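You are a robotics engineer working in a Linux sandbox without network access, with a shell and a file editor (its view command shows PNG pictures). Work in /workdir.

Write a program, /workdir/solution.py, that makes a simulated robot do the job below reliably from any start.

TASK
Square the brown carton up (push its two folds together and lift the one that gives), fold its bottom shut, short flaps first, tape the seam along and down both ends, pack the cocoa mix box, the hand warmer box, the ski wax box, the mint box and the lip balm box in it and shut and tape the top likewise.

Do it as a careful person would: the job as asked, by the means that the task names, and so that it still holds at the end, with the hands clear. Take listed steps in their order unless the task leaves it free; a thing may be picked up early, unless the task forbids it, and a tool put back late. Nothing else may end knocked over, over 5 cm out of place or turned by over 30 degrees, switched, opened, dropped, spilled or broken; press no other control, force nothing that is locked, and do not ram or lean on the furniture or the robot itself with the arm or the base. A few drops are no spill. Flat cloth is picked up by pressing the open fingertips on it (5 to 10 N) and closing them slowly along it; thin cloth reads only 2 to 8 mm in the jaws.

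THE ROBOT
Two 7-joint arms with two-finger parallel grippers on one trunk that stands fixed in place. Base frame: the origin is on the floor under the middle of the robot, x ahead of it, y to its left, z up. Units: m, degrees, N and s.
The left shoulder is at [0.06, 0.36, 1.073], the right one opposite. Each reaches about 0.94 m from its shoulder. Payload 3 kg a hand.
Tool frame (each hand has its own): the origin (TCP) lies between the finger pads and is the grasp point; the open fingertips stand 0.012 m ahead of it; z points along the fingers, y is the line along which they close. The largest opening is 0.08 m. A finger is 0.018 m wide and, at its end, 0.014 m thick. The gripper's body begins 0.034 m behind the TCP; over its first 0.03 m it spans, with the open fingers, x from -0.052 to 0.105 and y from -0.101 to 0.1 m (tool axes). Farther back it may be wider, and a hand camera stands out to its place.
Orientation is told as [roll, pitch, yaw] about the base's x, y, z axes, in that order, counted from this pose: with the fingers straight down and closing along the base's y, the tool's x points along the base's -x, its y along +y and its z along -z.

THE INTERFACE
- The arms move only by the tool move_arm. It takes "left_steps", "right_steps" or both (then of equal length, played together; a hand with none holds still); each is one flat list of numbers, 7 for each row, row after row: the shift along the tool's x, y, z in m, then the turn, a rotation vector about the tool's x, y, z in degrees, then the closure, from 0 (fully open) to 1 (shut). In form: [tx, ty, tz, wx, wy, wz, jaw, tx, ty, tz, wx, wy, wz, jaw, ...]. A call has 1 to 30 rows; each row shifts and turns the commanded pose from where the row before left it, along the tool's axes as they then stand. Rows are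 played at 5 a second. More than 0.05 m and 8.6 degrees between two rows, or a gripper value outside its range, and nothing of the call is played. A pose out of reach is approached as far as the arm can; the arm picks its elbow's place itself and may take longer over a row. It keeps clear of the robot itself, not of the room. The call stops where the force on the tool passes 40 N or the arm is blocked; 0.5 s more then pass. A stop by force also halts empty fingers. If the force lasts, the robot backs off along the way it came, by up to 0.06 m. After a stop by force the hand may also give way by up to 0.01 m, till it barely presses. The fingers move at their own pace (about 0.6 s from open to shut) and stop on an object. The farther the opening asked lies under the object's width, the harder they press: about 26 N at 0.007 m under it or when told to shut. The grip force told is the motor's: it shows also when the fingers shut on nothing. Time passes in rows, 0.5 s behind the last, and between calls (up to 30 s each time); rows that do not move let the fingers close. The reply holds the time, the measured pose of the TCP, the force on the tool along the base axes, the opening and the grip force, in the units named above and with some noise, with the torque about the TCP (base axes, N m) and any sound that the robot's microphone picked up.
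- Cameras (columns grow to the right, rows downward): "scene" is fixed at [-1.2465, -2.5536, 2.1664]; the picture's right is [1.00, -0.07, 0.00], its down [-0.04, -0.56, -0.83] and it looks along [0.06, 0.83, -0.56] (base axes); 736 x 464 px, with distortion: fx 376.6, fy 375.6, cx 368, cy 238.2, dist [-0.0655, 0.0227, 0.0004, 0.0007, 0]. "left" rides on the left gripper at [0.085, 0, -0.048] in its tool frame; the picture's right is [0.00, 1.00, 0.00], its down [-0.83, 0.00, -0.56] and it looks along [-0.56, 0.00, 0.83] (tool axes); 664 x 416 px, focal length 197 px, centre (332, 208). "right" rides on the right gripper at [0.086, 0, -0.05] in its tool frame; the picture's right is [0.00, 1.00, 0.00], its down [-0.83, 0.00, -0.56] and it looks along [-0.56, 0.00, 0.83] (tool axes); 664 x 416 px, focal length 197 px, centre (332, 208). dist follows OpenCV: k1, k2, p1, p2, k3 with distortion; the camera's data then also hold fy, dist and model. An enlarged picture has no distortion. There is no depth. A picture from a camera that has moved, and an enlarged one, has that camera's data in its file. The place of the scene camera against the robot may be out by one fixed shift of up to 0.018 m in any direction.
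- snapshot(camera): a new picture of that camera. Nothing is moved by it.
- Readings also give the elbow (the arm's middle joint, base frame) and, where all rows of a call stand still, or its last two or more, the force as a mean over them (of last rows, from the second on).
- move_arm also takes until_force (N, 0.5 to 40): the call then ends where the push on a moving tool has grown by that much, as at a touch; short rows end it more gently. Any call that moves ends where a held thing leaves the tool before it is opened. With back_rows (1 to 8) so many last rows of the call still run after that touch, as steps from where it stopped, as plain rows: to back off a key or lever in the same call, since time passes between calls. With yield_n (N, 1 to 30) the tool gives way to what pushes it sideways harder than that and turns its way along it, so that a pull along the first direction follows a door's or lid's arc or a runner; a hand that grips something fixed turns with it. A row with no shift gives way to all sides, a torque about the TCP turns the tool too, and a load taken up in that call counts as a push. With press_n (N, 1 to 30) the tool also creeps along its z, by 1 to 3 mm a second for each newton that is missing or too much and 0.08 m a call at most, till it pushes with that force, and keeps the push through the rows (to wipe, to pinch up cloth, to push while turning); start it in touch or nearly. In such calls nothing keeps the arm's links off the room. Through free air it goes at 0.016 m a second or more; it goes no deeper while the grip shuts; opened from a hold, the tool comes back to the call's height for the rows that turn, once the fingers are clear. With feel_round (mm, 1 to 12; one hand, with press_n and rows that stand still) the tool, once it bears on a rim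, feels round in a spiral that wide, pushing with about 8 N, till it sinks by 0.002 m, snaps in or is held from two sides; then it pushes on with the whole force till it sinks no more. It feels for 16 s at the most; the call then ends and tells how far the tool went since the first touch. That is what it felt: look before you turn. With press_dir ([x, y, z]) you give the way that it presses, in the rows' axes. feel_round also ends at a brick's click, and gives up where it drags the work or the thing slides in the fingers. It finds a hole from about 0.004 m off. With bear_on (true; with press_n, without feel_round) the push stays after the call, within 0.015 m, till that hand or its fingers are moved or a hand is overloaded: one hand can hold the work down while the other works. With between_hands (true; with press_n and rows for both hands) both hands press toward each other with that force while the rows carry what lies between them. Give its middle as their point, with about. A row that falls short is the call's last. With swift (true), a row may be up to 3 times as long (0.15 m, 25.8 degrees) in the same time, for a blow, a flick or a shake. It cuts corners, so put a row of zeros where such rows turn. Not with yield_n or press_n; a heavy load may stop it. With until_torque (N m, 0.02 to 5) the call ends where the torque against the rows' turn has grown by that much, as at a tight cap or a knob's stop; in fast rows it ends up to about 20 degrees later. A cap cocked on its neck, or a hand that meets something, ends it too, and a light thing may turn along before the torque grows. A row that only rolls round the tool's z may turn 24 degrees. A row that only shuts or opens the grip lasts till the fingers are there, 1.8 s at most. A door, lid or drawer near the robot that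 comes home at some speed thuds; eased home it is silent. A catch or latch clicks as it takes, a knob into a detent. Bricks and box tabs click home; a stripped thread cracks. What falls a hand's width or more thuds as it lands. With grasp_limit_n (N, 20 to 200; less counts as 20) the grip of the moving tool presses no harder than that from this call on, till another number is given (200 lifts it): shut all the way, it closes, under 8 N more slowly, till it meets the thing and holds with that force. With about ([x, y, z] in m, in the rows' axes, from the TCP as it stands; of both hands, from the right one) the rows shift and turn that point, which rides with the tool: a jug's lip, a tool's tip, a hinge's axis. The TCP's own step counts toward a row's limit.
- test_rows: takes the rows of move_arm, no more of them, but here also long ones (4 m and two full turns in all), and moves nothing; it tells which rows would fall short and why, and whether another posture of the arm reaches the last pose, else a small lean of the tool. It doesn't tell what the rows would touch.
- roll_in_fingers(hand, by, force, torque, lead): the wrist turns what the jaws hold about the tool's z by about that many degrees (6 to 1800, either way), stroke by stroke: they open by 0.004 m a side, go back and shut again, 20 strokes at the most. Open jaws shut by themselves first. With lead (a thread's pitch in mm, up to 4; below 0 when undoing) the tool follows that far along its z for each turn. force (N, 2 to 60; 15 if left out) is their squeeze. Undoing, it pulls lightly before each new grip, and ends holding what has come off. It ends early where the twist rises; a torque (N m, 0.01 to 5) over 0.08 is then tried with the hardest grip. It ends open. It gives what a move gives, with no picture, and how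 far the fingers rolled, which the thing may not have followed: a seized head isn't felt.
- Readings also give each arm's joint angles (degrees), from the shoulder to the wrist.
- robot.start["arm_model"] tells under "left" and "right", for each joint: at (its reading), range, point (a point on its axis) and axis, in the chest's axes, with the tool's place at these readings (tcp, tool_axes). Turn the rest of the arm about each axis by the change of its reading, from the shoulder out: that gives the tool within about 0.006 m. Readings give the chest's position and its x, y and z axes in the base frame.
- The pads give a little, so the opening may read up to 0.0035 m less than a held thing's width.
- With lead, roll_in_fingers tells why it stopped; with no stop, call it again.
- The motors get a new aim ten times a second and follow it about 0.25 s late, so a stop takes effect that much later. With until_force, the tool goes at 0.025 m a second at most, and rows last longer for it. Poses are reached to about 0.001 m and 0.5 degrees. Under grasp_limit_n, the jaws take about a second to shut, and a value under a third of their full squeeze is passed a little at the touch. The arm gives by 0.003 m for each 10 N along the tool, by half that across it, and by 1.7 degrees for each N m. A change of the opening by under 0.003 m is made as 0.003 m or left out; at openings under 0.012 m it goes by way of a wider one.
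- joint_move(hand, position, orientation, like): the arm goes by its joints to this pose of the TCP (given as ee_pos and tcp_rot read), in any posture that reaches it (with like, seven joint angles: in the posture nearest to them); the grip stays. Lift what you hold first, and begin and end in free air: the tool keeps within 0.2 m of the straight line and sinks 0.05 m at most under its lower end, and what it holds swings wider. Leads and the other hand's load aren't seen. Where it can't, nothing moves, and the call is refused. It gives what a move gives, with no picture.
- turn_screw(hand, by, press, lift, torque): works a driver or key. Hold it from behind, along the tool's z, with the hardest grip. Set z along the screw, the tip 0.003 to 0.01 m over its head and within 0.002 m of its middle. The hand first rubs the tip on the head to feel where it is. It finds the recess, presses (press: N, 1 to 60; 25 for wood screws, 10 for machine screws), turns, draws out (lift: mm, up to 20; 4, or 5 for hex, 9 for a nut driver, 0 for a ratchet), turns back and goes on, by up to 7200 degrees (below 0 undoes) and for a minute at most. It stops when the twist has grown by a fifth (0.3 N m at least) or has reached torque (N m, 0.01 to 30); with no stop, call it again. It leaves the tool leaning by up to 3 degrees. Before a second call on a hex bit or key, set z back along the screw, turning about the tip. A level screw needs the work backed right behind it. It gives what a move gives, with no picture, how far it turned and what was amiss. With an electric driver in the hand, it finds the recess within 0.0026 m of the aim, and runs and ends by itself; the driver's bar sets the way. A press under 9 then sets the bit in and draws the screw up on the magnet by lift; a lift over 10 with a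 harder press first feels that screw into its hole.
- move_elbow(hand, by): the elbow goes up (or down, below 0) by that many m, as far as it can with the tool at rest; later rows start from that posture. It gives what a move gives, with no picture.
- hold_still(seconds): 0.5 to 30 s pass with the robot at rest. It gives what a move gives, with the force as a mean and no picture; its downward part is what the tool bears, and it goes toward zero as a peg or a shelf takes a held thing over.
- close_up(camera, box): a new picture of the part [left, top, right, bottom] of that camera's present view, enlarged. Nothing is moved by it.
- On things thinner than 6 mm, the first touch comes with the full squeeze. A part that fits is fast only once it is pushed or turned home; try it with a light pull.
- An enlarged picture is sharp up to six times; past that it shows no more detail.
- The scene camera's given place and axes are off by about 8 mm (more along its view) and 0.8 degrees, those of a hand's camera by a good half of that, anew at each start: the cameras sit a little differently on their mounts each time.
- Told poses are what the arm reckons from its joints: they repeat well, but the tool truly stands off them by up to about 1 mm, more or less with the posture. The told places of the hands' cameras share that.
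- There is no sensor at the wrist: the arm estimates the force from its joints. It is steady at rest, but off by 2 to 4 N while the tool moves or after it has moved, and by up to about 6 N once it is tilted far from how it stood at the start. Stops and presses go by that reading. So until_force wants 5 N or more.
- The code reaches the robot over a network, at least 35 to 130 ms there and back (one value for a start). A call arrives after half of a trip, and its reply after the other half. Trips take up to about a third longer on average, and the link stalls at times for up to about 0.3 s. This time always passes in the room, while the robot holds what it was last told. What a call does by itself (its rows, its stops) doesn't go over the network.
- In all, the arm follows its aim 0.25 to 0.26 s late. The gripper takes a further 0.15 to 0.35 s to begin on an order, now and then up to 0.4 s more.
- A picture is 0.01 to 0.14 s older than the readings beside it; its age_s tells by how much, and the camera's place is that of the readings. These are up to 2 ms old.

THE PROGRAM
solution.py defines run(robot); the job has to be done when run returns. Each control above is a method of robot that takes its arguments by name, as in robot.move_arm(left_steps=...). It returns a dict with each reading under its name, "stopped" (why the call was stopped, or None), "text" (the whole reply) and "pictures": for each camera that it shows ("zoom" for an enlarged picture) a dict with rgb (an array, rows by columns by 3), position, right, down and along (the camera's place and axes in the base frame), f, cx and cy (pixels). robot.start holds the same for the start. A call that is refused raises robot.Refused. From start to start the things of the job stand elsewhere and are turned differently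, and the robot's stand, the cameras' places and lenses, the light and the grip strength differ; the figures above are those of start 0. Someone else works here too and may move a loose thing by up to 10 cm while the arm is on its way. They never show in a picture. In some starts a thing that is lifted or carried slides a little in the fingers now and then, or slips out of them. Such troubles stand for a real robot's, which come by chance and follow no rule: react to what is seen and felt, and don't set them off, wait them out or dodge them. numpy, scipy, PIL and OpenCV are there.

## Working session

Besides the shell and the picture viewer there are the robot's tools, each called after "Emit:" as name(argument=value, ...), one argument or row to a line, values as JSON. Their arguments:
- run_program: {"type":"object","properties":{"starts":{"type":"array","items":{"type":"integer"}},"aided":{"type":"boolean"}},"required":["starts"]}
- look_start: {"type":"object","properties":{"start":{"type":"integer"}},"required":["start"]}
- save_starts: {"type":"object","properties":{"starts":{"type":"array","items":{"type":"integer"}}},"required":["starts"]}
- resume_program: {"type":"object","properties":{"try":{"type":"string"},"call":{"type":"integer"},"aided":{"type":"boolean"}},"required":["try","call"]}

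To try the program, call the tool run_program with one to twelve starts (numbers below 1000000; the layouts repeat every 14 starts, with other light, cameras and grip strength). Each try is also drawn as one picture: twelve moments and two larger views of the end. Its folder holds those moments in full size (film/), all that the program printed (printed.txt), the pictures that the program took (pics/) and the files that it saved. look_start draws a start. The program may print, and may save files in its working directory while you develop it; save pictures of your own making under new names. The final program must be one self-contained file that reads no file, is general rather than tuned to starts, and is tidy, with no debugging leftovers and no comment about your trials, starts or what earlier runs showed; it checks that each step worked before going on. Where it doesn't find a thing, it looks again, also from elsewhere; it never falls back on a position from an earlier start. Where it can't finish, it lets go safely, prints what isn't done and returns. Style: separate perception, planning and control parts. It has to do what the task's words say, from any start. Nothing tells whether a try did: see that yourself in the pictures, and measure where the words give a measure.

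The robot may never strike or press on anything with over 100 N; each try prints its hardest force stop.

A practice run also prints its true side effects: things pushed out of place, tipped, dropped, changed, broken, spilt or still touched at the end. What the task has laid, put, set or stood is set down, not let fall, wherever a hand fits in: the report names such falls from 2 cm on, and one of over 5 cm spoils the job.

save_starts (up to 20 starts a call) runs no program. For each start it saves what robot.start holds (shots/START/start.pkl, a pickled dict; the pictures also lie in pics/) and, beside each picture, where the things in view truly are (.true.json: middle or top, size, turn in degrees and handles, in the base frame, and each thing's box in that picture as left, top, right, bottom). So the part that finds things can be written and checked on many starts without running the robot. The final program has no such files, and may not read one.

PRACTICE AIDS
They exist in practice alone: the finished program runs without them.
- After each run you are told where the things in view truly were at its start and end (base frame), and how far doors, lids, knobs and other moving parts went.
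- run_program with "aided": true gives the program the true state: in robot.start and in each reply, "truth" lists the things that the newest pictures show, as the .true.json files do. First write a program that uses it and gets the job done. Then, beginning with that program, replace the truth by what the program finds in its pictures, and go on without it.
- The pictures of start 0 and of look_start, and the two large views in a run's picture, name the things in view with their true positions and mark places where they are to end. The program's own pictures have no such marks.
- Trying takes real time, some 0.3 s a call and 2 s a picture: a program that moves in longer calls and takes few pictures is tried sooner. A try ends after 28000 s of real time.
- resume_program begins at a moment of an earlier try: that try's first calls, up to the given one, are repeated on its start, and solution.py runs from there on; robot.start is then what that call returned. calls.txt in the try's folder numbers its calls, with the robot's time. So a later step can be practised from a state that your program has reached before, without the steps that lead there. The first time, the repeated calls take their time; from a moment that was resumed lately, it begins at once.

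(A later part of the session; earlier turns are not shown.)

View /workdir/v/a.png

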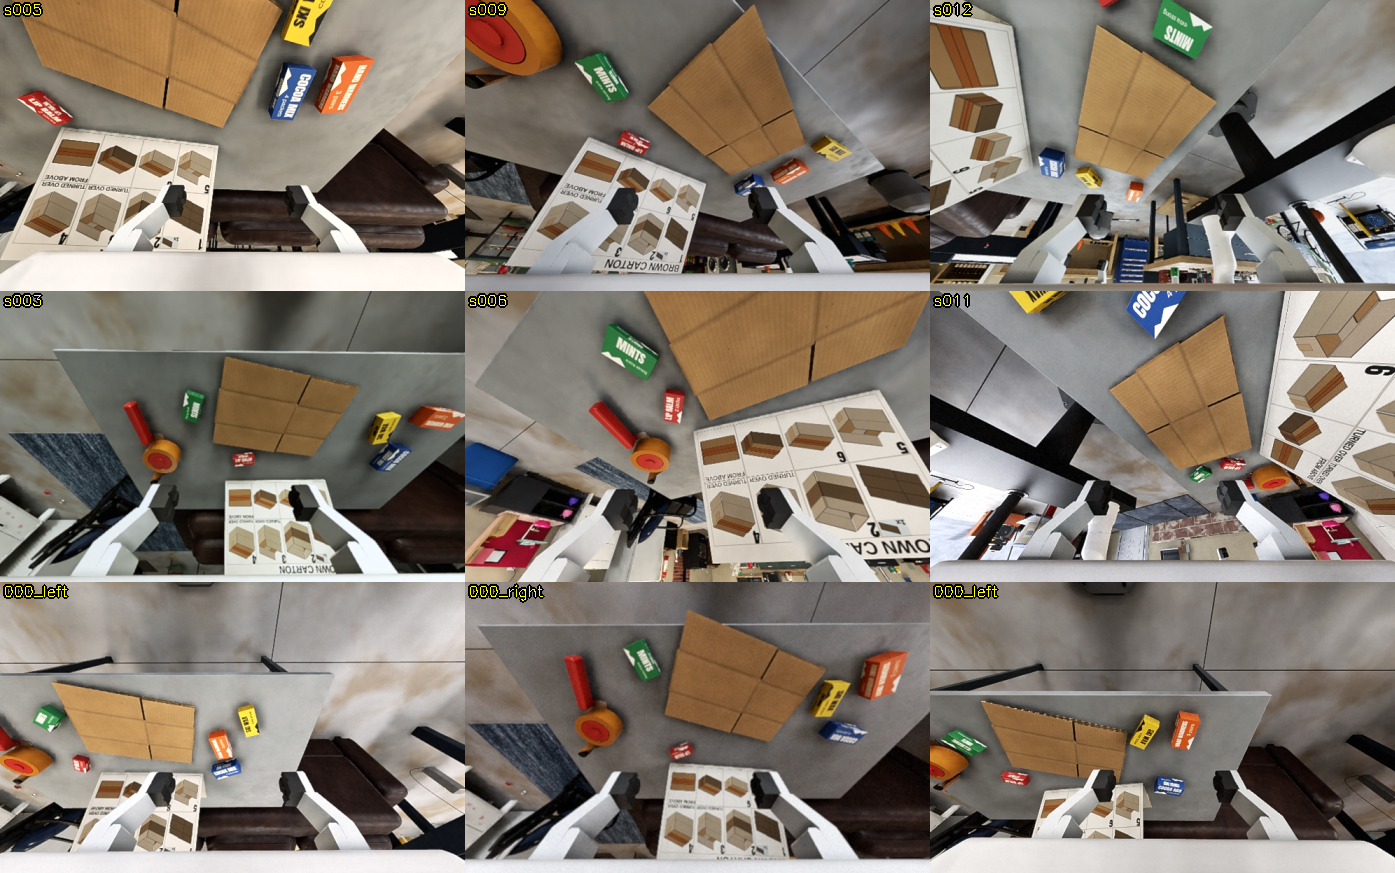

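```bash
cd /workdir && wc -l src/*.py dev/*.py && cat src/1_geometry.py src/2_shapes.py src/3_perception.py
```

```text
   144 src/1_geometry.py
   168 src/2_shapes.py
    12 src/3_perception.py
   572 src/4_planning.py
   109 src/5_control.py
   526 src/6_job.py
   111 dev/base0.py
    13 dev/dv.py
     5 dev/ed.py
    38 dev/kin.py
    24 dev/lay.py
    15 dev/m.py
    39 dev/mock.py
    15 dev/overlay_exp.py
    78 dev/overlay_log.py
    62 dev/overlay_truth.py
    11 dev/overlay_zoom.py
    35 dev/plan_test.py
    17 dev/pv.py
    25 dev/resume.py
   344 dev/steps.py
    16 dev/t1.py
    27 dev/t2.py
     8 dev/t3.py
    26 dev/t4.py
     8 dev/t5.py
    20 dev/t6.py
    22 dev/t7.py
    22 dev/tools.py
     8 dev/truth.py
  2520 total
"""Erects a flat carton, tapes its bottom, packs five boxes in it and tapes its top.

Parts: geometry, the shapes of the things, perception, planning, control, and the job that
ties them together. Units are metres, degrees, newtons and seconds.
"""

from contextlib import suppress
from dataclasses import dataclass, field, replace
from functools import cached_property, lru_cache
from itertools import islice, product
from operator import itemgetter

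import cv2
import numpy as np
from scipy.spatial.transform import Rotation


# ======================================================================================
# Geometry
# ======================================================================================

X, Y, Z = np.eye(3)
DOWN = np.diag([-1.0, 1.0, -1.0])  # a tool with its fingers down, closing along y
SIDE = {"left": 1, "right": -1}
CUBE = np.array(list(product((-0.5, 0.5), repeat=3)))
QUARTER_TURNS = np.round(Rotation.create_group("O").as_matrix())  # those that keep a cube


class Trouble(Exception):
    """A step did not go as planned."""


def sin(angle):
    return np.sin(np.radians(angle))


def cos(angle):
    return np.cos(np.radians(angle))


def unit(vector):
    return vector / np.linalg.norm(vector)


def bearing(vector):
    return np.degrees(np.arctan2(vector[1], vector[0]))


def nearest(angle, centre, period=360):
    """The angle that equals the given one but for whole periods and lies nearest centre."""
    return centre + (angle - centre + period / 2) % period - period / 2


def turn(vector):
    """The matrix of a rotation vector."""
    return cv2.Rodrigues(np.radians(np.asarray(vector, float)))[0]


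def turn_vector(matrix):
    return Rotation.from_matrix(matrix).as_rotvec(degrees=True)


def tool(yaw=0.0, pitch=0.0, roll=0.0):
    """A hand's orientation. With a positive pitch its camera sinks and its fingers lead."""
    return turn(yaw * Z) @ turn(-pitch * Y) @ turn(roll * X) @ DOWN


def swing_and_twist(orientation):
    """A hand's orientation as a tilt from straight down and a turn about its fingers."""
    axis = np.cross(-Z, orientation[:, 2])
    length = np.linalg.norm(axis)
    swing = axis / max(length, 1e-9) * bearing((-orientation[2, 2], length))
    return swing, bearing((turn(-swing) @ orientation @ DOWN)[:, 0])


class Pose:
    """A place p and an orientation R; for a hand also the gap of its jaws (None: as it is)."""

    def __init__(self, p=(0, 0, 0), R=np.eye(3), gap=None):
        self.p, self.R, self.gap = np.array(p, float), R, gap

    def __matmul__(self, other):
        if isinstance(other, Pose):
            return Pose(self.p + self.R @ other.p, self.R @ other.R, other.gap)
        return self.p + np.asarray(other) @ self.R.T

    def __add__(self, shift):
        return Pose(self.p + shift, self.R, self.gap)

    @property
    def yaw(self):
        return bearing(self.R[:, 0])

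    def inverse(self):
        return Pose(-self.p @ self.R, self.R.T)

    def with_gap(self, gap):
        return Pose(self.p, self.R, gap)

    def toward(self, goal, share):
        return Pose(self.p + share * (goal.p - self.p),
                    self.R @ turn(share * turn_vector(self.R.T @ goal.R)),
                    self.gap if goal.gap is None else goal.gap)

    def apart(self, other):
        """The distance and the angle to another pose."""
        return np.linalg.norm(other.p - self.p), np.linalg.norm(turn_vector(self.R.T @ other.R))


def level(x=0.0, y=0.0, z=0.0, yaw=0.0):
    return Pose((x, y, z), turn(yaw * Z))


class Block:
    """A cuboid, given by the pose of its middle and its size."""

    def __init__(self, pose, size):
        self.pose, self.size = pose, np.array(size, float)

    @classmethod
    def spanning(cls, *ranges):
        return cls(Pose(np.mean(ranges, axis=1)), np.ptp(ranges, axis=1))

    def placed(self, frame):
        return Block(frame @ self.pose, self.size)

    def corners(self):
        return self.pose @ (CUBE * self.size)

    def surface(self, spacing=0.008):
        axes = [np.linspace(-0.5, 0.5, int(np.ceil(s / spacing)) + 1) for s in self.size]
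        grid = np.stack(np.meshgrid(*axes), axis=-1).reshape(-1, 3)
        return self.pose @ (grid[np.abs(grid).max(axis=1) > 0.499] * self.size)

    def distance(self, points):
        """From each point to the block; negative inside it."""
        beyond = np.abs((points - self.pose.p) @ self.pose.R) - self.size / 2
        return np.linalg.norm(np.maximum(beyond, 0), axis=1) + np.minimum(beyond.max(axis=1), 0)


def clearance(points, blocks):
    return min((block.distance(points).min() for block in blocks), default=np.inf)


# ======================================================================================
# Shapes: the hand and the things of the job
# ======================================================================================

FULL_GAP = 0.08
TIP = 0.012  # the fingertips stand this far ahead of the TCP
FINGER_HALF = 0.009

CARD = 0.004
INNER_LENGTH, INNER_WIDTH = 0.2195, 0.1505
LONG_HINGE, SHORT_HINGE = 0.0505, 0.047  # from the carton's middle, along its tube
FLAP = 0.076
FLAT_SKEW = 88.0
LEFT, RIGHT, FAR, NEAR = range(4)  # the flaps of the upper end of a standing carton
LONG_FLAPS, SHORT_FLAPS = [LEFT, RIGHT], [FAR, NEAR]

GOODS = {  # in packing order
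    "cocoa mix box": ("blue", (0.105, 0.052, 0.036)),
    "hand warmer box": ("orange", (0.100, 0.052, 0.036)),
    "ski wax box": ("yellow", (0.095, 0.045, 0.028)),
    "mint box": ("green", (0.080, 0.046, 0.024)),
    "lip balm box": ("red", (0.075, 0.040, 0.022)),
}

GUN_AXIS_HEIGHT = 0.029  # of the gun's middle plane when it lies on the table
ROLLER_RADIUS = 0.012
ROLL_CENTRE, ROLL_RADIUS, ROLL_WIDTH = np.array([-0.106, 0.0595, 0]), 0.0535, 0.048
HANDLE = Block.spanning((-0.295, -0.163), (0.0215, 0.0435), (-0.015, 0.015))
GUN_HEAD = Block.spanning((-0.165, 0.012), (-0.012, 0.113), (-0.029, 0.029))


def finger_points(gap):
    """Points along the edges of both fingers, in the tool frame."""
    points = []
    for back in np.linspace(0, 0.046, 13):
        thickness = np.interp(back, [0.015, 0.032], [0.0145, 0.0265])
        half = FINGER_HALF + back / 30
        points += [(x * half, y * (gap / 2 + outer), TIP - back)
                   for x, y, outer in product((-1, 1), (-1, 1), (0, thickness))]
    return np.array(points)


@lru_cache(maxsize=None)
def palm_points():
    """Points on the hand's body, rear block, camera and wrist, in the tool frame."""
    blocks = [(Block.spanning((-0.02, 0.02), (-0.102, 0.102), (-0.1, -0.034)), 0.011),
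              (Block.spanning((-0.055, -0.02), (-0.016, 0.016), (-0.083, -0.047)), 0.012),
              (Block(Pose((0.0935, 0, -0.0688), turn(-25 * Y)), (0.028, 0.044, 0.025)), 0.012),
              (Block.spanning((0.02, 0.08), (-0.016, 0.016), (-0.09, -0.064)), 0.016),
              (Block.spanning((-0.05, 0.05), (-0.055, 0.055), (-0.26, -0.11)), 0.04)]
    return np.vstack([block.surface(spacing) for block, spacing in blocks])


def hand_points(pose):
    return pose @ np.vstack([finger_points(pose.gap), palm_points()])


@dataclass(frozen=True)
class Box:
    """One of the goods. Its pose is that of its middle, with x along its length."""
    name: str
    pose: Pose

    @property
    def size(self):
        return np.array(GOODS[self.name][1])

    def lies_flat(self):
        return abs(self.pose.R[2, 2]) > cos(8)

    def upright(self):
        """Its pose if it lay quite flat, with z up."""
        return level(*self.pose.p, self.pose.yaw)

    def blocks(self):
        return [Block(self.pose, self.size)]

    def parts(self):
        return [(GOODS[self.name][0], self.blocks()[0].corners())]


@dataclass(frozen=True)
class Gun:
    """The tape gun. Its pose is that of its roller, with x pointing away from the handle."""
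    pose: Pose
    name = "tape gun"

    def blocks(self):
        return [HANDLE.placed(self.pose), GUN_HEAD.placed(self.pose)]

    def parts(self):
        roll = [ROLL_CENTRE + (ROLL_RADIUS * cos(a), ROLL_RADIUS * sin(a), z * ROLL_WIDTH)
                for a in range(0, 360, 12) for z in (-0.5, 0.5)]
        return [("roll", self.pose @ roll), ("red", self.pose @ HANDLE.corners())]


@dataclass(frozen=True)
class Carton:
    """The carton. Its pose lies on the table under its middle, x pointing off the robot.

    It is "flat", "lying" on a short wall with its tube along x, or "standing" with its long
    walls along x. Flaps are 0 in line with their wall and 90 when shut; the first four are
    those of the upper (or farther) end.
    """
    pose: Pose
    stance: str
    skew: float = 0.0
    flaps: np.ndarray = field(default_factory=lambda: np.zeros(8))
    name = "carton"

    @cached_property
    def _panels(self):
        """The long walls, the short walls and the flaps, about the middle."""
        leaning = turn(self.skew * X) @ Z
        long, short, tube = {"flat": (Y, leaning, X), "lying": (leaning, Y, X),
                             "standing": (X, turn(self.skew * Z) @ Y, Z)}[self.stance]
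        pairs = ((long, INNER_LENGTH, short, INNER_WIDTH, LONG_HINGE),
                 (short, INNER_WIDTH, long, INNER_LENGTH, SHORT_HINGE))
        walls, flaps = [], [None] * 8
        for index, (pair, side) in enumerate(product(pairs, (1, -1))):
            run, length, other, spacing, hinge = pair
            out = side * unit(other - run * (other @ run))
            middle = side * other * spacing / 2 + out * CARD / 2
            walls.append(Block(Pose(middle, np.column_stack([run, out, tube])),
                               (length, CARD, 2 * hinge)))
            for number, end in ((index, tube), (index + 4, -tube)):
                along = end * cos(self.flaps[number]) - out * sin(self.flaps[number])
                axes = np.column_stack([run, np.cross(along, run), along])
                flaps[number] = Block(Pose(middle + end * hinge + along * FLAP / 2, axes),
                                      (length - CARD, CARD, FLAP))
        return walls + flaps

    @cached_property
    def middle(self):
        return self.pose + Z * -min(panel.corners()[:, 2].min() for panel in self._panels)

    def blocks(self):
        return [panel.placed(self.middle) for panel in self._panels]

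    def parts(self):
        return [("brown", block.corners()) for block in self.blocks()]

    def is_open(self):
        """Whether it stands on a shut end, ready to be packed."""
        return self.stance == "standing" and self.flaps[4:].min() > 45

    def bent(self, numbers, angles):
        flaps = self.flaps.copy()
        flaps[numbers] = angles
        return replace(self, flaps=flaps)


@dataclass
class Scene:
    """What is known of the table and of the things on it."""
    table: float
    carton: Carton
    gun: Gun
    loose: dict  # the boxes on the table, by name
    packed: dict = field(default_factory=dict)  # those in the carton, in its frame
    missed: list = field(default_factory=list)  # hand poses that have proved out of reach

    def blocks(self, without=()):
        things = [self.carton, self.gun, *self.loose.values(),
                  *(Box(name, self.carton.pose @ box.pose) for name, box in self.packed.items())]
        return [b for thing in things if thing.name not in without for b in thing.blocks()]


# ======================================================================================
# Perception
# ======================================================================================

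class Eyes:
    def __init__(self, robot):
        self.robot = robot

    def look(self, *hands):
        return [self.robot.snapshot(camera=hand)["pictures"][hand] for hand in hands]
```

```bash
cd /workdir && cat src/6_job.py
```

```text
# ======================================================================================
# The job
# ======================================================================================

TRIES = 4


class Job:
    """The steps of the work. Each looks first, acts, and checks what came of it."""

    def __init__(self, robot):
        self.arms, self.eyes = Arms(robot), Eyes(robot)
        self.scene = None
        self.held = None  # a hand, and the thing that it holds with its pose in the tool frame
        self.held_gap = None
        self.gun_home = None  # where the tape gun was taken from, until it is back
        self.upset = False  # by a trouble that has not been cleared up yet

    def steps(self):
        def shutting(end):
            return [(f"fold the short {end} flaps", self.fold_short),
                    (f"fold the long {end} flaps", self.fold_long),
                    (f"tape the {end}", self.tape),
                    (f"put the tape gun back from the {end}", self.return_gun)]

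        return [("find the things", self.survey),
                ("make room for the carton", self.make_room),
                ("square the carton up", self.square),
                ("stand the carton bottom up", self.turn_over),
                ("spread the long bottom flaps", self.spread),
                *shutting("bottom"),
                ("tip the carton on its end", self.turn_over),
                ("stand the carton upright", self.turn_over),
                ("make room for packing", self.make_room),
                ("spread the long top flaps", self.spread),
                *[(f"pack the {name}", lambda name=name: self.pack(name)) for name in GOODS],
                *shutting("top")]

    # ---- Getting about ----

    def travel(self, goals):
        for hand in goals:
            self.arms.resync(hand)
        load = self.held[1] if self.held and self.held[0] in goals else None
        twists = {hand: self.arms.twist(hand) for hand in goals}
        self.arms.move(transit(self.scene, self.arms.aim, twists, goals, load), 0.036, 8)

    def park(self, *hands):
        goals = {hand: parked(hand, self.scene.table) for hand in hands}
        if any(self.arms.aim[hand].apart(goal)[0] > 0.01 for hand, goal in goals.items()):
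            self.travel(goals)

    def unwind(self):
        holding = self.held[0] if self.held else None
        for hand in SIDE:
            if hand != holding and self.arms.is_wound_up(hand):
                self.park(hand)
                self.arms.unwind(hand)

    def approach(self, plan, update):
        """Brings hands to the start of a plan, and looks from there. Plans anew for as long
        as that shows the work to lie elsewhere. Gives the rest of the paths."""
        paths = plan()
        for _ in range(5):
            self.travel({hand: path[0] for hand, path in paths.items()})
            update(self.eyes.look(*paths))
            paths = plan()
            if all(np.less(self.arms.aim[hand].apart(path[0]), (0.015, 8)).all()
                   for hand, path in paths.items()):
                self.arms.move(part(paths, 0, 1))
                return part(paths, 1)
        raise Trouble("the work does not stay where it is seen")

    def approach_carton(self, plan):
        def update(views):
            if not is_there(self.scene.carton, views):
                self.see_carton()

        return self.approach(lambda: plan(self.scene.carton), update)

    # ---- Holding ----

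    def take_hold(self, hand, thing, width):
        """With the jaws shut on a thing: checks their gap, and lifts it."""
        self.held, self.held_gap = (hand, thing), width
        if not self.is_holding():
            self.let_go(min(width + 2 * PICK_PLAY, FULL_GAP), 0.06)
            raise Trouble(f"the {thing.name} is not in the fingers")
        self.arms.move({hand: [self.arms.aim[hand] + 0.05 * Z]}, 0.012)

    def is_holding(self):
        self.arms.wait(0.5)
        return abs(self.arms.pose(self.held[0]).gap - self.held_gap) < 0.006

    def let_go(self, gap, rise):
        hand = self.held[0]
        self.arms.grip(hand, gap)
        self.held = None
        self.arms.move({hand: [self.arms.aim[hand] + rise * Z]}, 0.015)

    # ---- Looking ----

    def survey(self):
        """Finds the things, the table's height and the true places of the hands' cameras."""
        arms = self.arms
        height = max(SHOULDER[2], *(arms.pose(hand).p[2] for hand in SIDE))
        arms.move({hand: [arms.aim[hand] + (height - arms.aim[hand].p[2]) * Z,
                          Pose((0.6, WORK_PLACE[1] + 0.24 * side, SHOULDER[2]), tool(), FULL_GAP)]
                   for hand, side in SIDE.items()}, 0.036, 8)
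        views = self.eyes.look(*SIDE)
        self.scene = find_things(views)
        for yaw in (-25, 50, 120):
            self.travel({hand: self.scene.carton.pose @ Pose(
                (0, 0.16 * side, 0.26), tool(-side * yaw, 10), FULL_GAP) for hand, side in SIDE.items()})
            views += self.eyes.look(*SIDE)
        self.scene = find_things(views, self.feel_table())

    def feel_table(self):
        """The table's height, by a light touch at a free spot near the carton."""
        scene = self.scene
        spots = [Pose((x, y, scene.table + TIP), tool(), 0.0)
                 for x in np.arange(0.58, 0.8, 0.04) for y in np.arange(-0.44, 0.37, 0.04)]
        blocks = scene.blocks()
        spot = max(spots, key=lambda pose: clearance(hand_points(pose), blocks))
        hand = hand_for(spot.p)
        self.travel({hand: spot + 0.05 * Z})
        self.arms.move({hand: [spot + 0.015 * Z]})
        if not self.arms.move({hand: [spot + -0.02 * Z]}, 0.003, until_force=6):
            raise Trouble("the table is not felt where it is seen")
        table = self.arms.pose(hand).p[2] - TIP - 0.0005
        self.arms.move({hand: [spot + 0.05 * Z]}, 0.02)
        return table

    def search(self, name, find, views=()):
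        """What a finder makes of these views, or else of views from ever other places."""
        found = find(views) if views else None
        views = []
        for goals in lookouts(self.scene):
            if found:
                break
            if self.held:
                goals[self.held[0]] = goals[self.held[0]].with_gap(None)
            self.travel(goals)
            views += self.eyes.look(*SIDE)
            found = find(views)
        if not found:
            raise Trouble(f"the {name} is not seen")
        return found

    def see_carton(self, bends=()):
        scene = self.scene
        scene.carton = self.search("carton", lambda views: find_carton(views, scene.carton, bends))
        return scene.carton

    def see_box(self, name, views):
        scene = self.scene
        box = scene.loose[name] = self.search(name, lambda views: find_box(views, name, scene), views)
        inside = Box(name, scene.carton.pose.inverse() @ box.pose)
        if scene.carton.is_open() and is_inside(inside):
            scene.packed[name] = inside
            del scene.loose[name]

    def see_gun(self, views):
        self.scene.gun = self.search("tape gun", lambda views: find_gun(views, self.scene), views)

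    def see_held(self):
        """Measures how the held thing sits in the fingers. Gives the view."""
        hand, thing = self.held
        views = self.eyes.look("left" if isinstance(thing, Gun) else hand)  # the handle blinds its own
        pose = self.arms.pose(hand)
        seen = find_held(views, replace(thing, pose=pose @ thing.pose), pose)
        if seen is None:
            raise Trouble(f"the {thing.name} is not seen in the hand")
        self.held = hand, replace(seen, pose=pose.inverse() @ seen.pose)
        return views

    # ---- Boxes on the table ----

    def make_room(self):
        """Moves the boxes that are in the way, or could not be grasped later, to better places."""
        scene = self.scene
        for _ in range(12):
            room = needed_room(scene)
            futures = {name: packing_scene(scene, name) for name in GOODS}

            def is_clear(box, margin=0.012):
                return clearance(room, box.blocks()) > margin

            def is_good(box, margin=0.012):
                return is_clear(box, margin) and grasp_to_pack(
                    futures[box.name], box, usual_grips()[box.name], margin)

            boxes = sorted(scene.loose.values(), key=lambda box: -box.pose.p[0])
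            in_the_way = [box.name for box in boxes if not is_clear(box, 0.005)]
            awkward = [box.name for box in boxes if not is_good(box, 0.005)]
            if not (any(self.shift(name, is_good) for name in awkward)
                    or any(self.shift(name, is_clear) for name in in_the_way)):
                break
        if in_the_way:
            raise Trouble(f"the {in_the_way[0]} is in the way")

    def shift(self, name, is_good):
        """Brings a box one move nearer to lying flat at a good place, if there is a way."""
        scene, box = self.scene, self.scene.loose[name]
        if toppling(scene, box):
            self.topple(name)
        elif grasp_to_move(scene, box, is_good):
            self.take_box(name, lambda box: grasp_to_move(scene, box, is_good))
            self.lay_box_down(is_good)
        elif not any(any_grasps(scene, box)) and dragging(scene, box):
            self.drag(name)
        else:
            return False
        return True

    def approach_box(self, name, plan, first_pose):
        """Brings the nearer hand over a box. Gives that hand, and the plan for the box."""
        plans = []

        def paths():
            box = self.scene.loose[name]
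            plans.append((hand_for(box.pose.p), plan(box)))
            hand, result = plans[-1]
            if result is None:
                raise Trouble(f"the {name} cannot be handled where it lies")
            self.park(*(other for other in SIDE if other != hand))
            return {hand: [first_pose(result) + 0.07 * Z]}

        self.approach(paths, lambda views: self.see_box(name, views))
        return plans[-1]

    def topple(self, name):
        hand, way = self.approach_box(name, lambda box: toppling(self.scene, box), itemgetter(0))
        self.arms.move({hand: way[:1]}, 0.01)
        self.arms.move({hand: way[1:]}, 0.005)
        self.arms.move({hand: [way[-1] + 0.1 * Z]}, 0.02)
        self.see_box(name, self.eyes.look(hand))

    def drag(self, name):
        arms = self.arms
        hand, (start, shift) = self.approach_box(name, lambda box: dragging(self.scene, box),
                                                 itemgetter(0))
        arms.move({hand: [start + 0.004 * Z]}, 0.01)
        down = dict(press_n=8, press_dir=(-Z @ start.R).tolist())
        arms.move({hand: [arms.aim[hand]] * 8 + [arms.aim[hand] + shift]}, 0.007, **down)
        arms.move({hand: [arms.aim[hand] + 0.09 * Z]}, 0.015)
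        self.scene.loose[name] = Box(name, self.scene.loose[name].pose + shift)
        self.see_box(name, self.eyes.look(hand))

    def take_box(self, name, plan):
        arms = self.arms
        hand, (grasp, held) = self.approach_box(name, plan, itemgetter(0))
        arms.move({hand: [grasp]}, 0.01)
        arms.grip(hand, 0.0, grasp_limit_n=20)
        self.scene.loose[name] = Box(name, grasp @ held.pose)
        self.take_hold(hand, held, np.abs(held.pose.R[1]) @ held.size)

    def lay_box_down(self, is_good):
        hand, box = self.held
        old = self.scene.loose[box.name].pose

        def plan():
            release = laying_down(self.scene, hand, self.held[1], old, is_good)
            if release is None:
                raise Trouble(f"there is no room for the {box.name}")
            return release

        self.travel({hand: plan().with_gap(0.0) + 0.04 * Z})
        self.see_held()
        release = plan()
        if release.apart(self.arms.aim[hand])[0] > 0.05:
            self.travel({hand: release.with_gap(0.0) + 0.04 * Z})
        self.arms.move({hand: [release.with_gap(0.0) + height * Z for height in (0.04, 0.001)]}, 0.007)
        self.scene.loose[box.name] = Box(box.name, release @ self.held[1].pose)
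        self.let_go(release.gap, 0.08)
        self.see_box(box.name, self.eyes.look(hand))

    # ---- The carton ----

    def square(self):
        arms = self.arms
        if self.scene.carton.stance == "flat":
            arms.move(self.approach_carton(lambda carton: part(squaring(carton)[0][0], 0, 2)), 0.012)
            (together, over, back, leave), squared = squaring(self.scene.carton)
            arms.move(part(together, 2), 0.002)
            arms.move(over, 0.012, 8)
            arms.wait(10)  # card keeps more of a fold that is held for a while
            arms.move(back, 0.012, 8)
            self.scene.carton = squared
            arms.move(leave, 0.012)
        if self.see_carton().stance != "lying" or abs(self.scene.carton.skew) > 20:
            raise Trouble("the carton has not stayed square")

    def turn_over(self):
        self.approach_carton(lambda carton: turning_over(carton, self.scene.table)[0][0][0])
        stages, result = turning_over(self.scene.carton, self.scene.table)
        for paths, step in stages[1:]:
            self.arms.move(paths, step)
        self.scene.carton = result
        self.see_carton()

    def spread(self):
        paths = self.approach_carton(spreading)
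        self.arms.move(part(paths, 0, -1))
        self.arms.wait(10)
        self.arms.move(part(paths, -1), 0.02)
        self.scene.carton = self.scene.carton.bent(LONG_FLAPS, SPREAD)
        if self.see_carton(LONG_FLAPS).flaps[LONG_FLAPS].max() > -45:
            raise Trouble("the long flaps have not stayed spread")

    def fold_short(self):
        paths = self.approach_carton(folding_short)
        self.arms.move(part(paths, 0, 1), 0.012)
        self.arms.move(part(paths, 1, -1), 0.006)
        self.arms.wait(12)
        self.arms.move(part(paths, -1), 0.02)
        self.scene.carton = self.scene.carton.bent(SHORT_FLAPS, 60)
        if self.see_carton(SHORT_FLAPS).flaps[SHORT_FLAPS].min() < 50:
            raise Trouble("the short flaps have not stayed folded")

    def fold_long(self):
        """The short flaps are held down until the first long flap lies on them."""
        arms = self.arms
        self.park("left")
        hold = self.approach_carton(holding_short)
        arms.move(part(hold, 0, 1))
        carton = self.scene.carton = self.scene.carton.bent(SHORT_FLAPS, 90)
        folds = {}
        for hand, number in zip(SIDE, LONG_FLAPS):
            folds.update(folding_long(carton, hand))
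            self.travel({hand: folds[hand][0]})
            arms.move({hand: folds[hand][1:-1]})
            self.scene.carton = self.scene.carton.bent([number], 90)
            if hand == "left":
                arms.move(part(hold, 1), 0.02)
        arms.wait(10)
        arms.move(part(folds, -1), 0.015)
        self.scene.carton = self.scene.carton.bent(LONG_FLAPS, 50)
        if self.see_carton(LONG_FLAPS).flaps[LONG_FLAPS].min() < 28:
            raise Trouble("the long flaps have not stayed folded")

    # ---- Taping ----

    def tape(self):
        arms = self.arms
        self.park("right")
        arms.move(self.approach_carton(holding_seam), 0.006)
        self.scene.carton = self.scene.carton.bent(LONG_FLAPS, 90)
        self.travel({"right": carton_viewpoints(self.scene.carton)["right"] + -0.06 * Y})
        carton = find_carton(self.eyes.look(*SIDE), self.scene.carton) or self.scene.carton
        self.scene.carton = carton
        self.take_gun()
        arms.move(part(holding_seam(carton), -1), 0.004)
        self.travel({"right": self.gun_hand(GUN_READY)})
        taped = [self.tape_far_wall(), self.tape_seam(), self.tape_near_wall()]
        arms.move(part(holding_beside_seam(carton), 5), 0.015)
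        if not all(taped):
            raise Trouble("the tape was not heard to go on all the way")
        self.travel({"left": carton_viewpoints(carton)["left"]})
        carton = find_carton(self.eyes.look("left"), carton, LONG_FLAPS) or self.see_carton(LONG_FLAPS)
        if carton.flaps[LONG_FLAPS].min() < 80:
            raise Trouble("the tape does not hold the flaps")

    def gun_hand(self, key):
        return gun_at(self.scene.carton, *key) @ self.held[1].pose.inverse()

    def guide(self, keys, step):
        """Takes the gun through keys. Counts the rips that tape makes as it is laid."""
        heard = len(self.arms.heard)
        self.arms.move({"right": [self.gun_hand(key) for key in keys]}, step, 6)
        return self.arms.heard[heard:].count("rip")

    def press_roller(self, direction, force, most):
        """Feels forward until the tape sticks. Gives how far it went, and the rips."""
        heard = len(self.arms.heard)
        gone = self.arms.press("right", self.scene.carton.pose.R @ direction, force, most, sound="rip")
        return gone, self.arms.heard[heard:].count("rip")

    def tape_far_wall(self):
        keys = to_far_wall()
        self.guide(keys[:1], 0.03)
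        self.see_held()
        self.guide(keys, 0.012)
        gone, rips = self.press_roller(-X, 5.5, 0.026)
        for along in keys[-1][0] - gone - (0.001, 0.004, 0.007):
            rips += self.guide([(along, -TAPE_DOWN, FAR_SLOPE), (along, 0.006 - TAPE_DOWN, FAR_SLOPE)],
                               0.003)
            if rips:
                break
        return rips + self.guide([(along - 0.002, -0.004, FAR_SLOPE)], 0.005) >= 2

    def tape_seam(self):
        """Halfway along, the left hand gets out of the gun's way."""
        beside, keys = holding_beside_seam(self.scene.carton), over_far_edge()
        self.guide(keys, 0.005)
        gone, rips = self.press_roller(-Z, 8, 0.016)
        far_half, near_half = along_seam(keys[-1][1] - gone - 0.0005)
        rips += self.guide(far_half, 0.006)
        self.arms.move(part(beside, 0, 1), 0.01)
        self.arms.move(part(beside, 1, 4), 0.03, 8)
        self.arms.move(part(beside, 4, 5), 0.005)
        return rips + self.guide(near_half, 0.007) >= 6

    def tape_near_wall(self):
        along, height, slope = along_seam(0)[1][-1]
        gone, rips = self.press_roller(X, 7, 0.016)
        along += gone + 0.0015
        rips += self.guide([(along, height, slope), (along + 0.0015, -TAPE_DOWN, slope)], 0.005)
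        cut, away = cutting(along)
        self.guide(cut, 0.012)
        self.guide(away, 0.025)
        return rips >= 2

    def take_gun(self):
        arms = self.arms
        paths = self.approach(lambda: taking_gun(self.scene.gun), self.see_gun)
        arms.move(part(paths, 0, 2), 0.012)
        arms.move(part(paths, 2, 3), 0.002)
        arms.move(part(paths, 3), 0.001, until_force=10)
        arms.grip("right", 0.0, grasp_limit_n=200)
        self.gun_home = self.gun_home or self.scene.gun.pose
        sunk = arms.pose("right").p[2] - self.scene.gun.pose.p[2] - GUN_GRIP.p[2]
        self.take_hold("right", Gun((GUN_GRIP + sunk * Z).inverse()), HANDLE.size[1])

    def return_gun(self):
        if self.gun_home is None:
            return
        arms = self.arms
        if self.held is None:
            self.take_gun()
        down = self.gun_home @ self.held[1].pose.inverse()
        self.travel({"right": down + 0.05 * Z})
        arms.move({"right": [down + 0.015 * Z]})
        arms.move({"right": [down + -0.01 * Z]}, 0.002, until_force=8)
        self.scene.gun = Gun(self.gun_home)
        self.let_go(0.048, 0.08)
        self.see_gun(self.eyes.look("right"))
        if np.greater(self.scene.gun.pose.apart(self.gun_home), (0.025, 12)).any():
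            raise Trouble("the tape gun does not lie where it belongs")
        self.gun_home = None

    # ---- Packing ----

    def pack(self, name):
        arms, scene = self.arms, self.scene
        if name in scene.packed:
            return
        slot, grips = slot_and_grips(scene.packed, name)
        for _ in range(4):
            if grasp_to_pack(scene, scene.loose[name], grips):
                break
            self.shift(name, lambda box: grasp_to_pack(scene, box, grips, 0.012))
        self.take_box(name, lambda box: grasp_to_pack(scene, box, grips))
        hand, box = self.held

        def plan():
            release = setting_down(scene.packed, slot, self.held[1])[0]
            if release is None:
                raise Trouble(f"the {name} cannot be lowered into the carton as it is held")
            release = scene.carton.pose @ release.with_gap(0.0)
            return {hand: [release + 0.14 * Z, release + 0.03 * Z, release]}

        def update(views):
            self.see_held()
            if not is_there(scene.carton, views):
                self.see_carton()

        paths = self.approach(plan, update)
        arms.move(part(paths, 0, 1), 0.012)
        arms.move(part(paths, 1), 0.004)
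        scene.loose[name] = Box(name, scene.carton.pose @ slot + box.size[2] / 2 * Z)
        self.let_go(box.size[1] + RELEASE_PLAY, 0.13)
        self.see_box(name, self.eyes.look(hand))
        if name not in scene.packed:
            raise Trouble(f"the {name} does not lie well in the carton")

    # ---- After a trouble ----

    def recover(self):
        """Draws the hands off, puts down what they hold, and finds everything anew."""
        arms, scene = self.arms, self.scene
        scene.missed = arms.missed
        if self.held and not self.is_holding():
            self.held = None
        for hand in ("right", "left"):  # tape that is still on the gun must not lift the carton
            arms.resync(hand)
            rise = scene.table + 0.26 - hand_points(arms.pose(hand))[:, 2].min()
            if rise > 0:
                arms.move({hand: [arms.aim[hand] + 0.02 * Z]}, 0.005)
                arms.move({hand: [arms.aim[hand] + min(rise, 0.2) * Z]}, 0.02)
        if self.held and isinstance(self.held[1], Gun):
            self.return_gun()
        elif self.held:
            self.lay_box_down(lambda box: True)
        self.see_carton(LONG_FLAPS + SHORT_FLAPS)
        views = self.eyes.look(*SIDE)
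        self.see_gun(views)
        for name in list(scene.loose):
            self.see_box(name, views)

    def attempt(self, what, step):
        """Tells if a step was done, in at most a few tries."""
        for _ in range(TRIES):
            try:
                if self.upset:
                    self.recover()
                    self.upset = False
                if self.scene:
                    self.unwind()
                step()
                return True
            except Trouble as trouble:
                print(f"Trying to {what}: {trouble}.")
                self.upset = self.scene is not None
        return False


def run(robot):
    job = Job(robot)
    steps = job.steps()
    for index, (what, step) in enumerate(steps):
        if not job.attempt(what, step):
            job.attempt("let go", lambda: None)
            print("Not done: " + "; ".join(what for what, _ in steps[index:]) + ".")
            return
    job.attempt("take the hands away", lambda: job.park(*SIDE))
```

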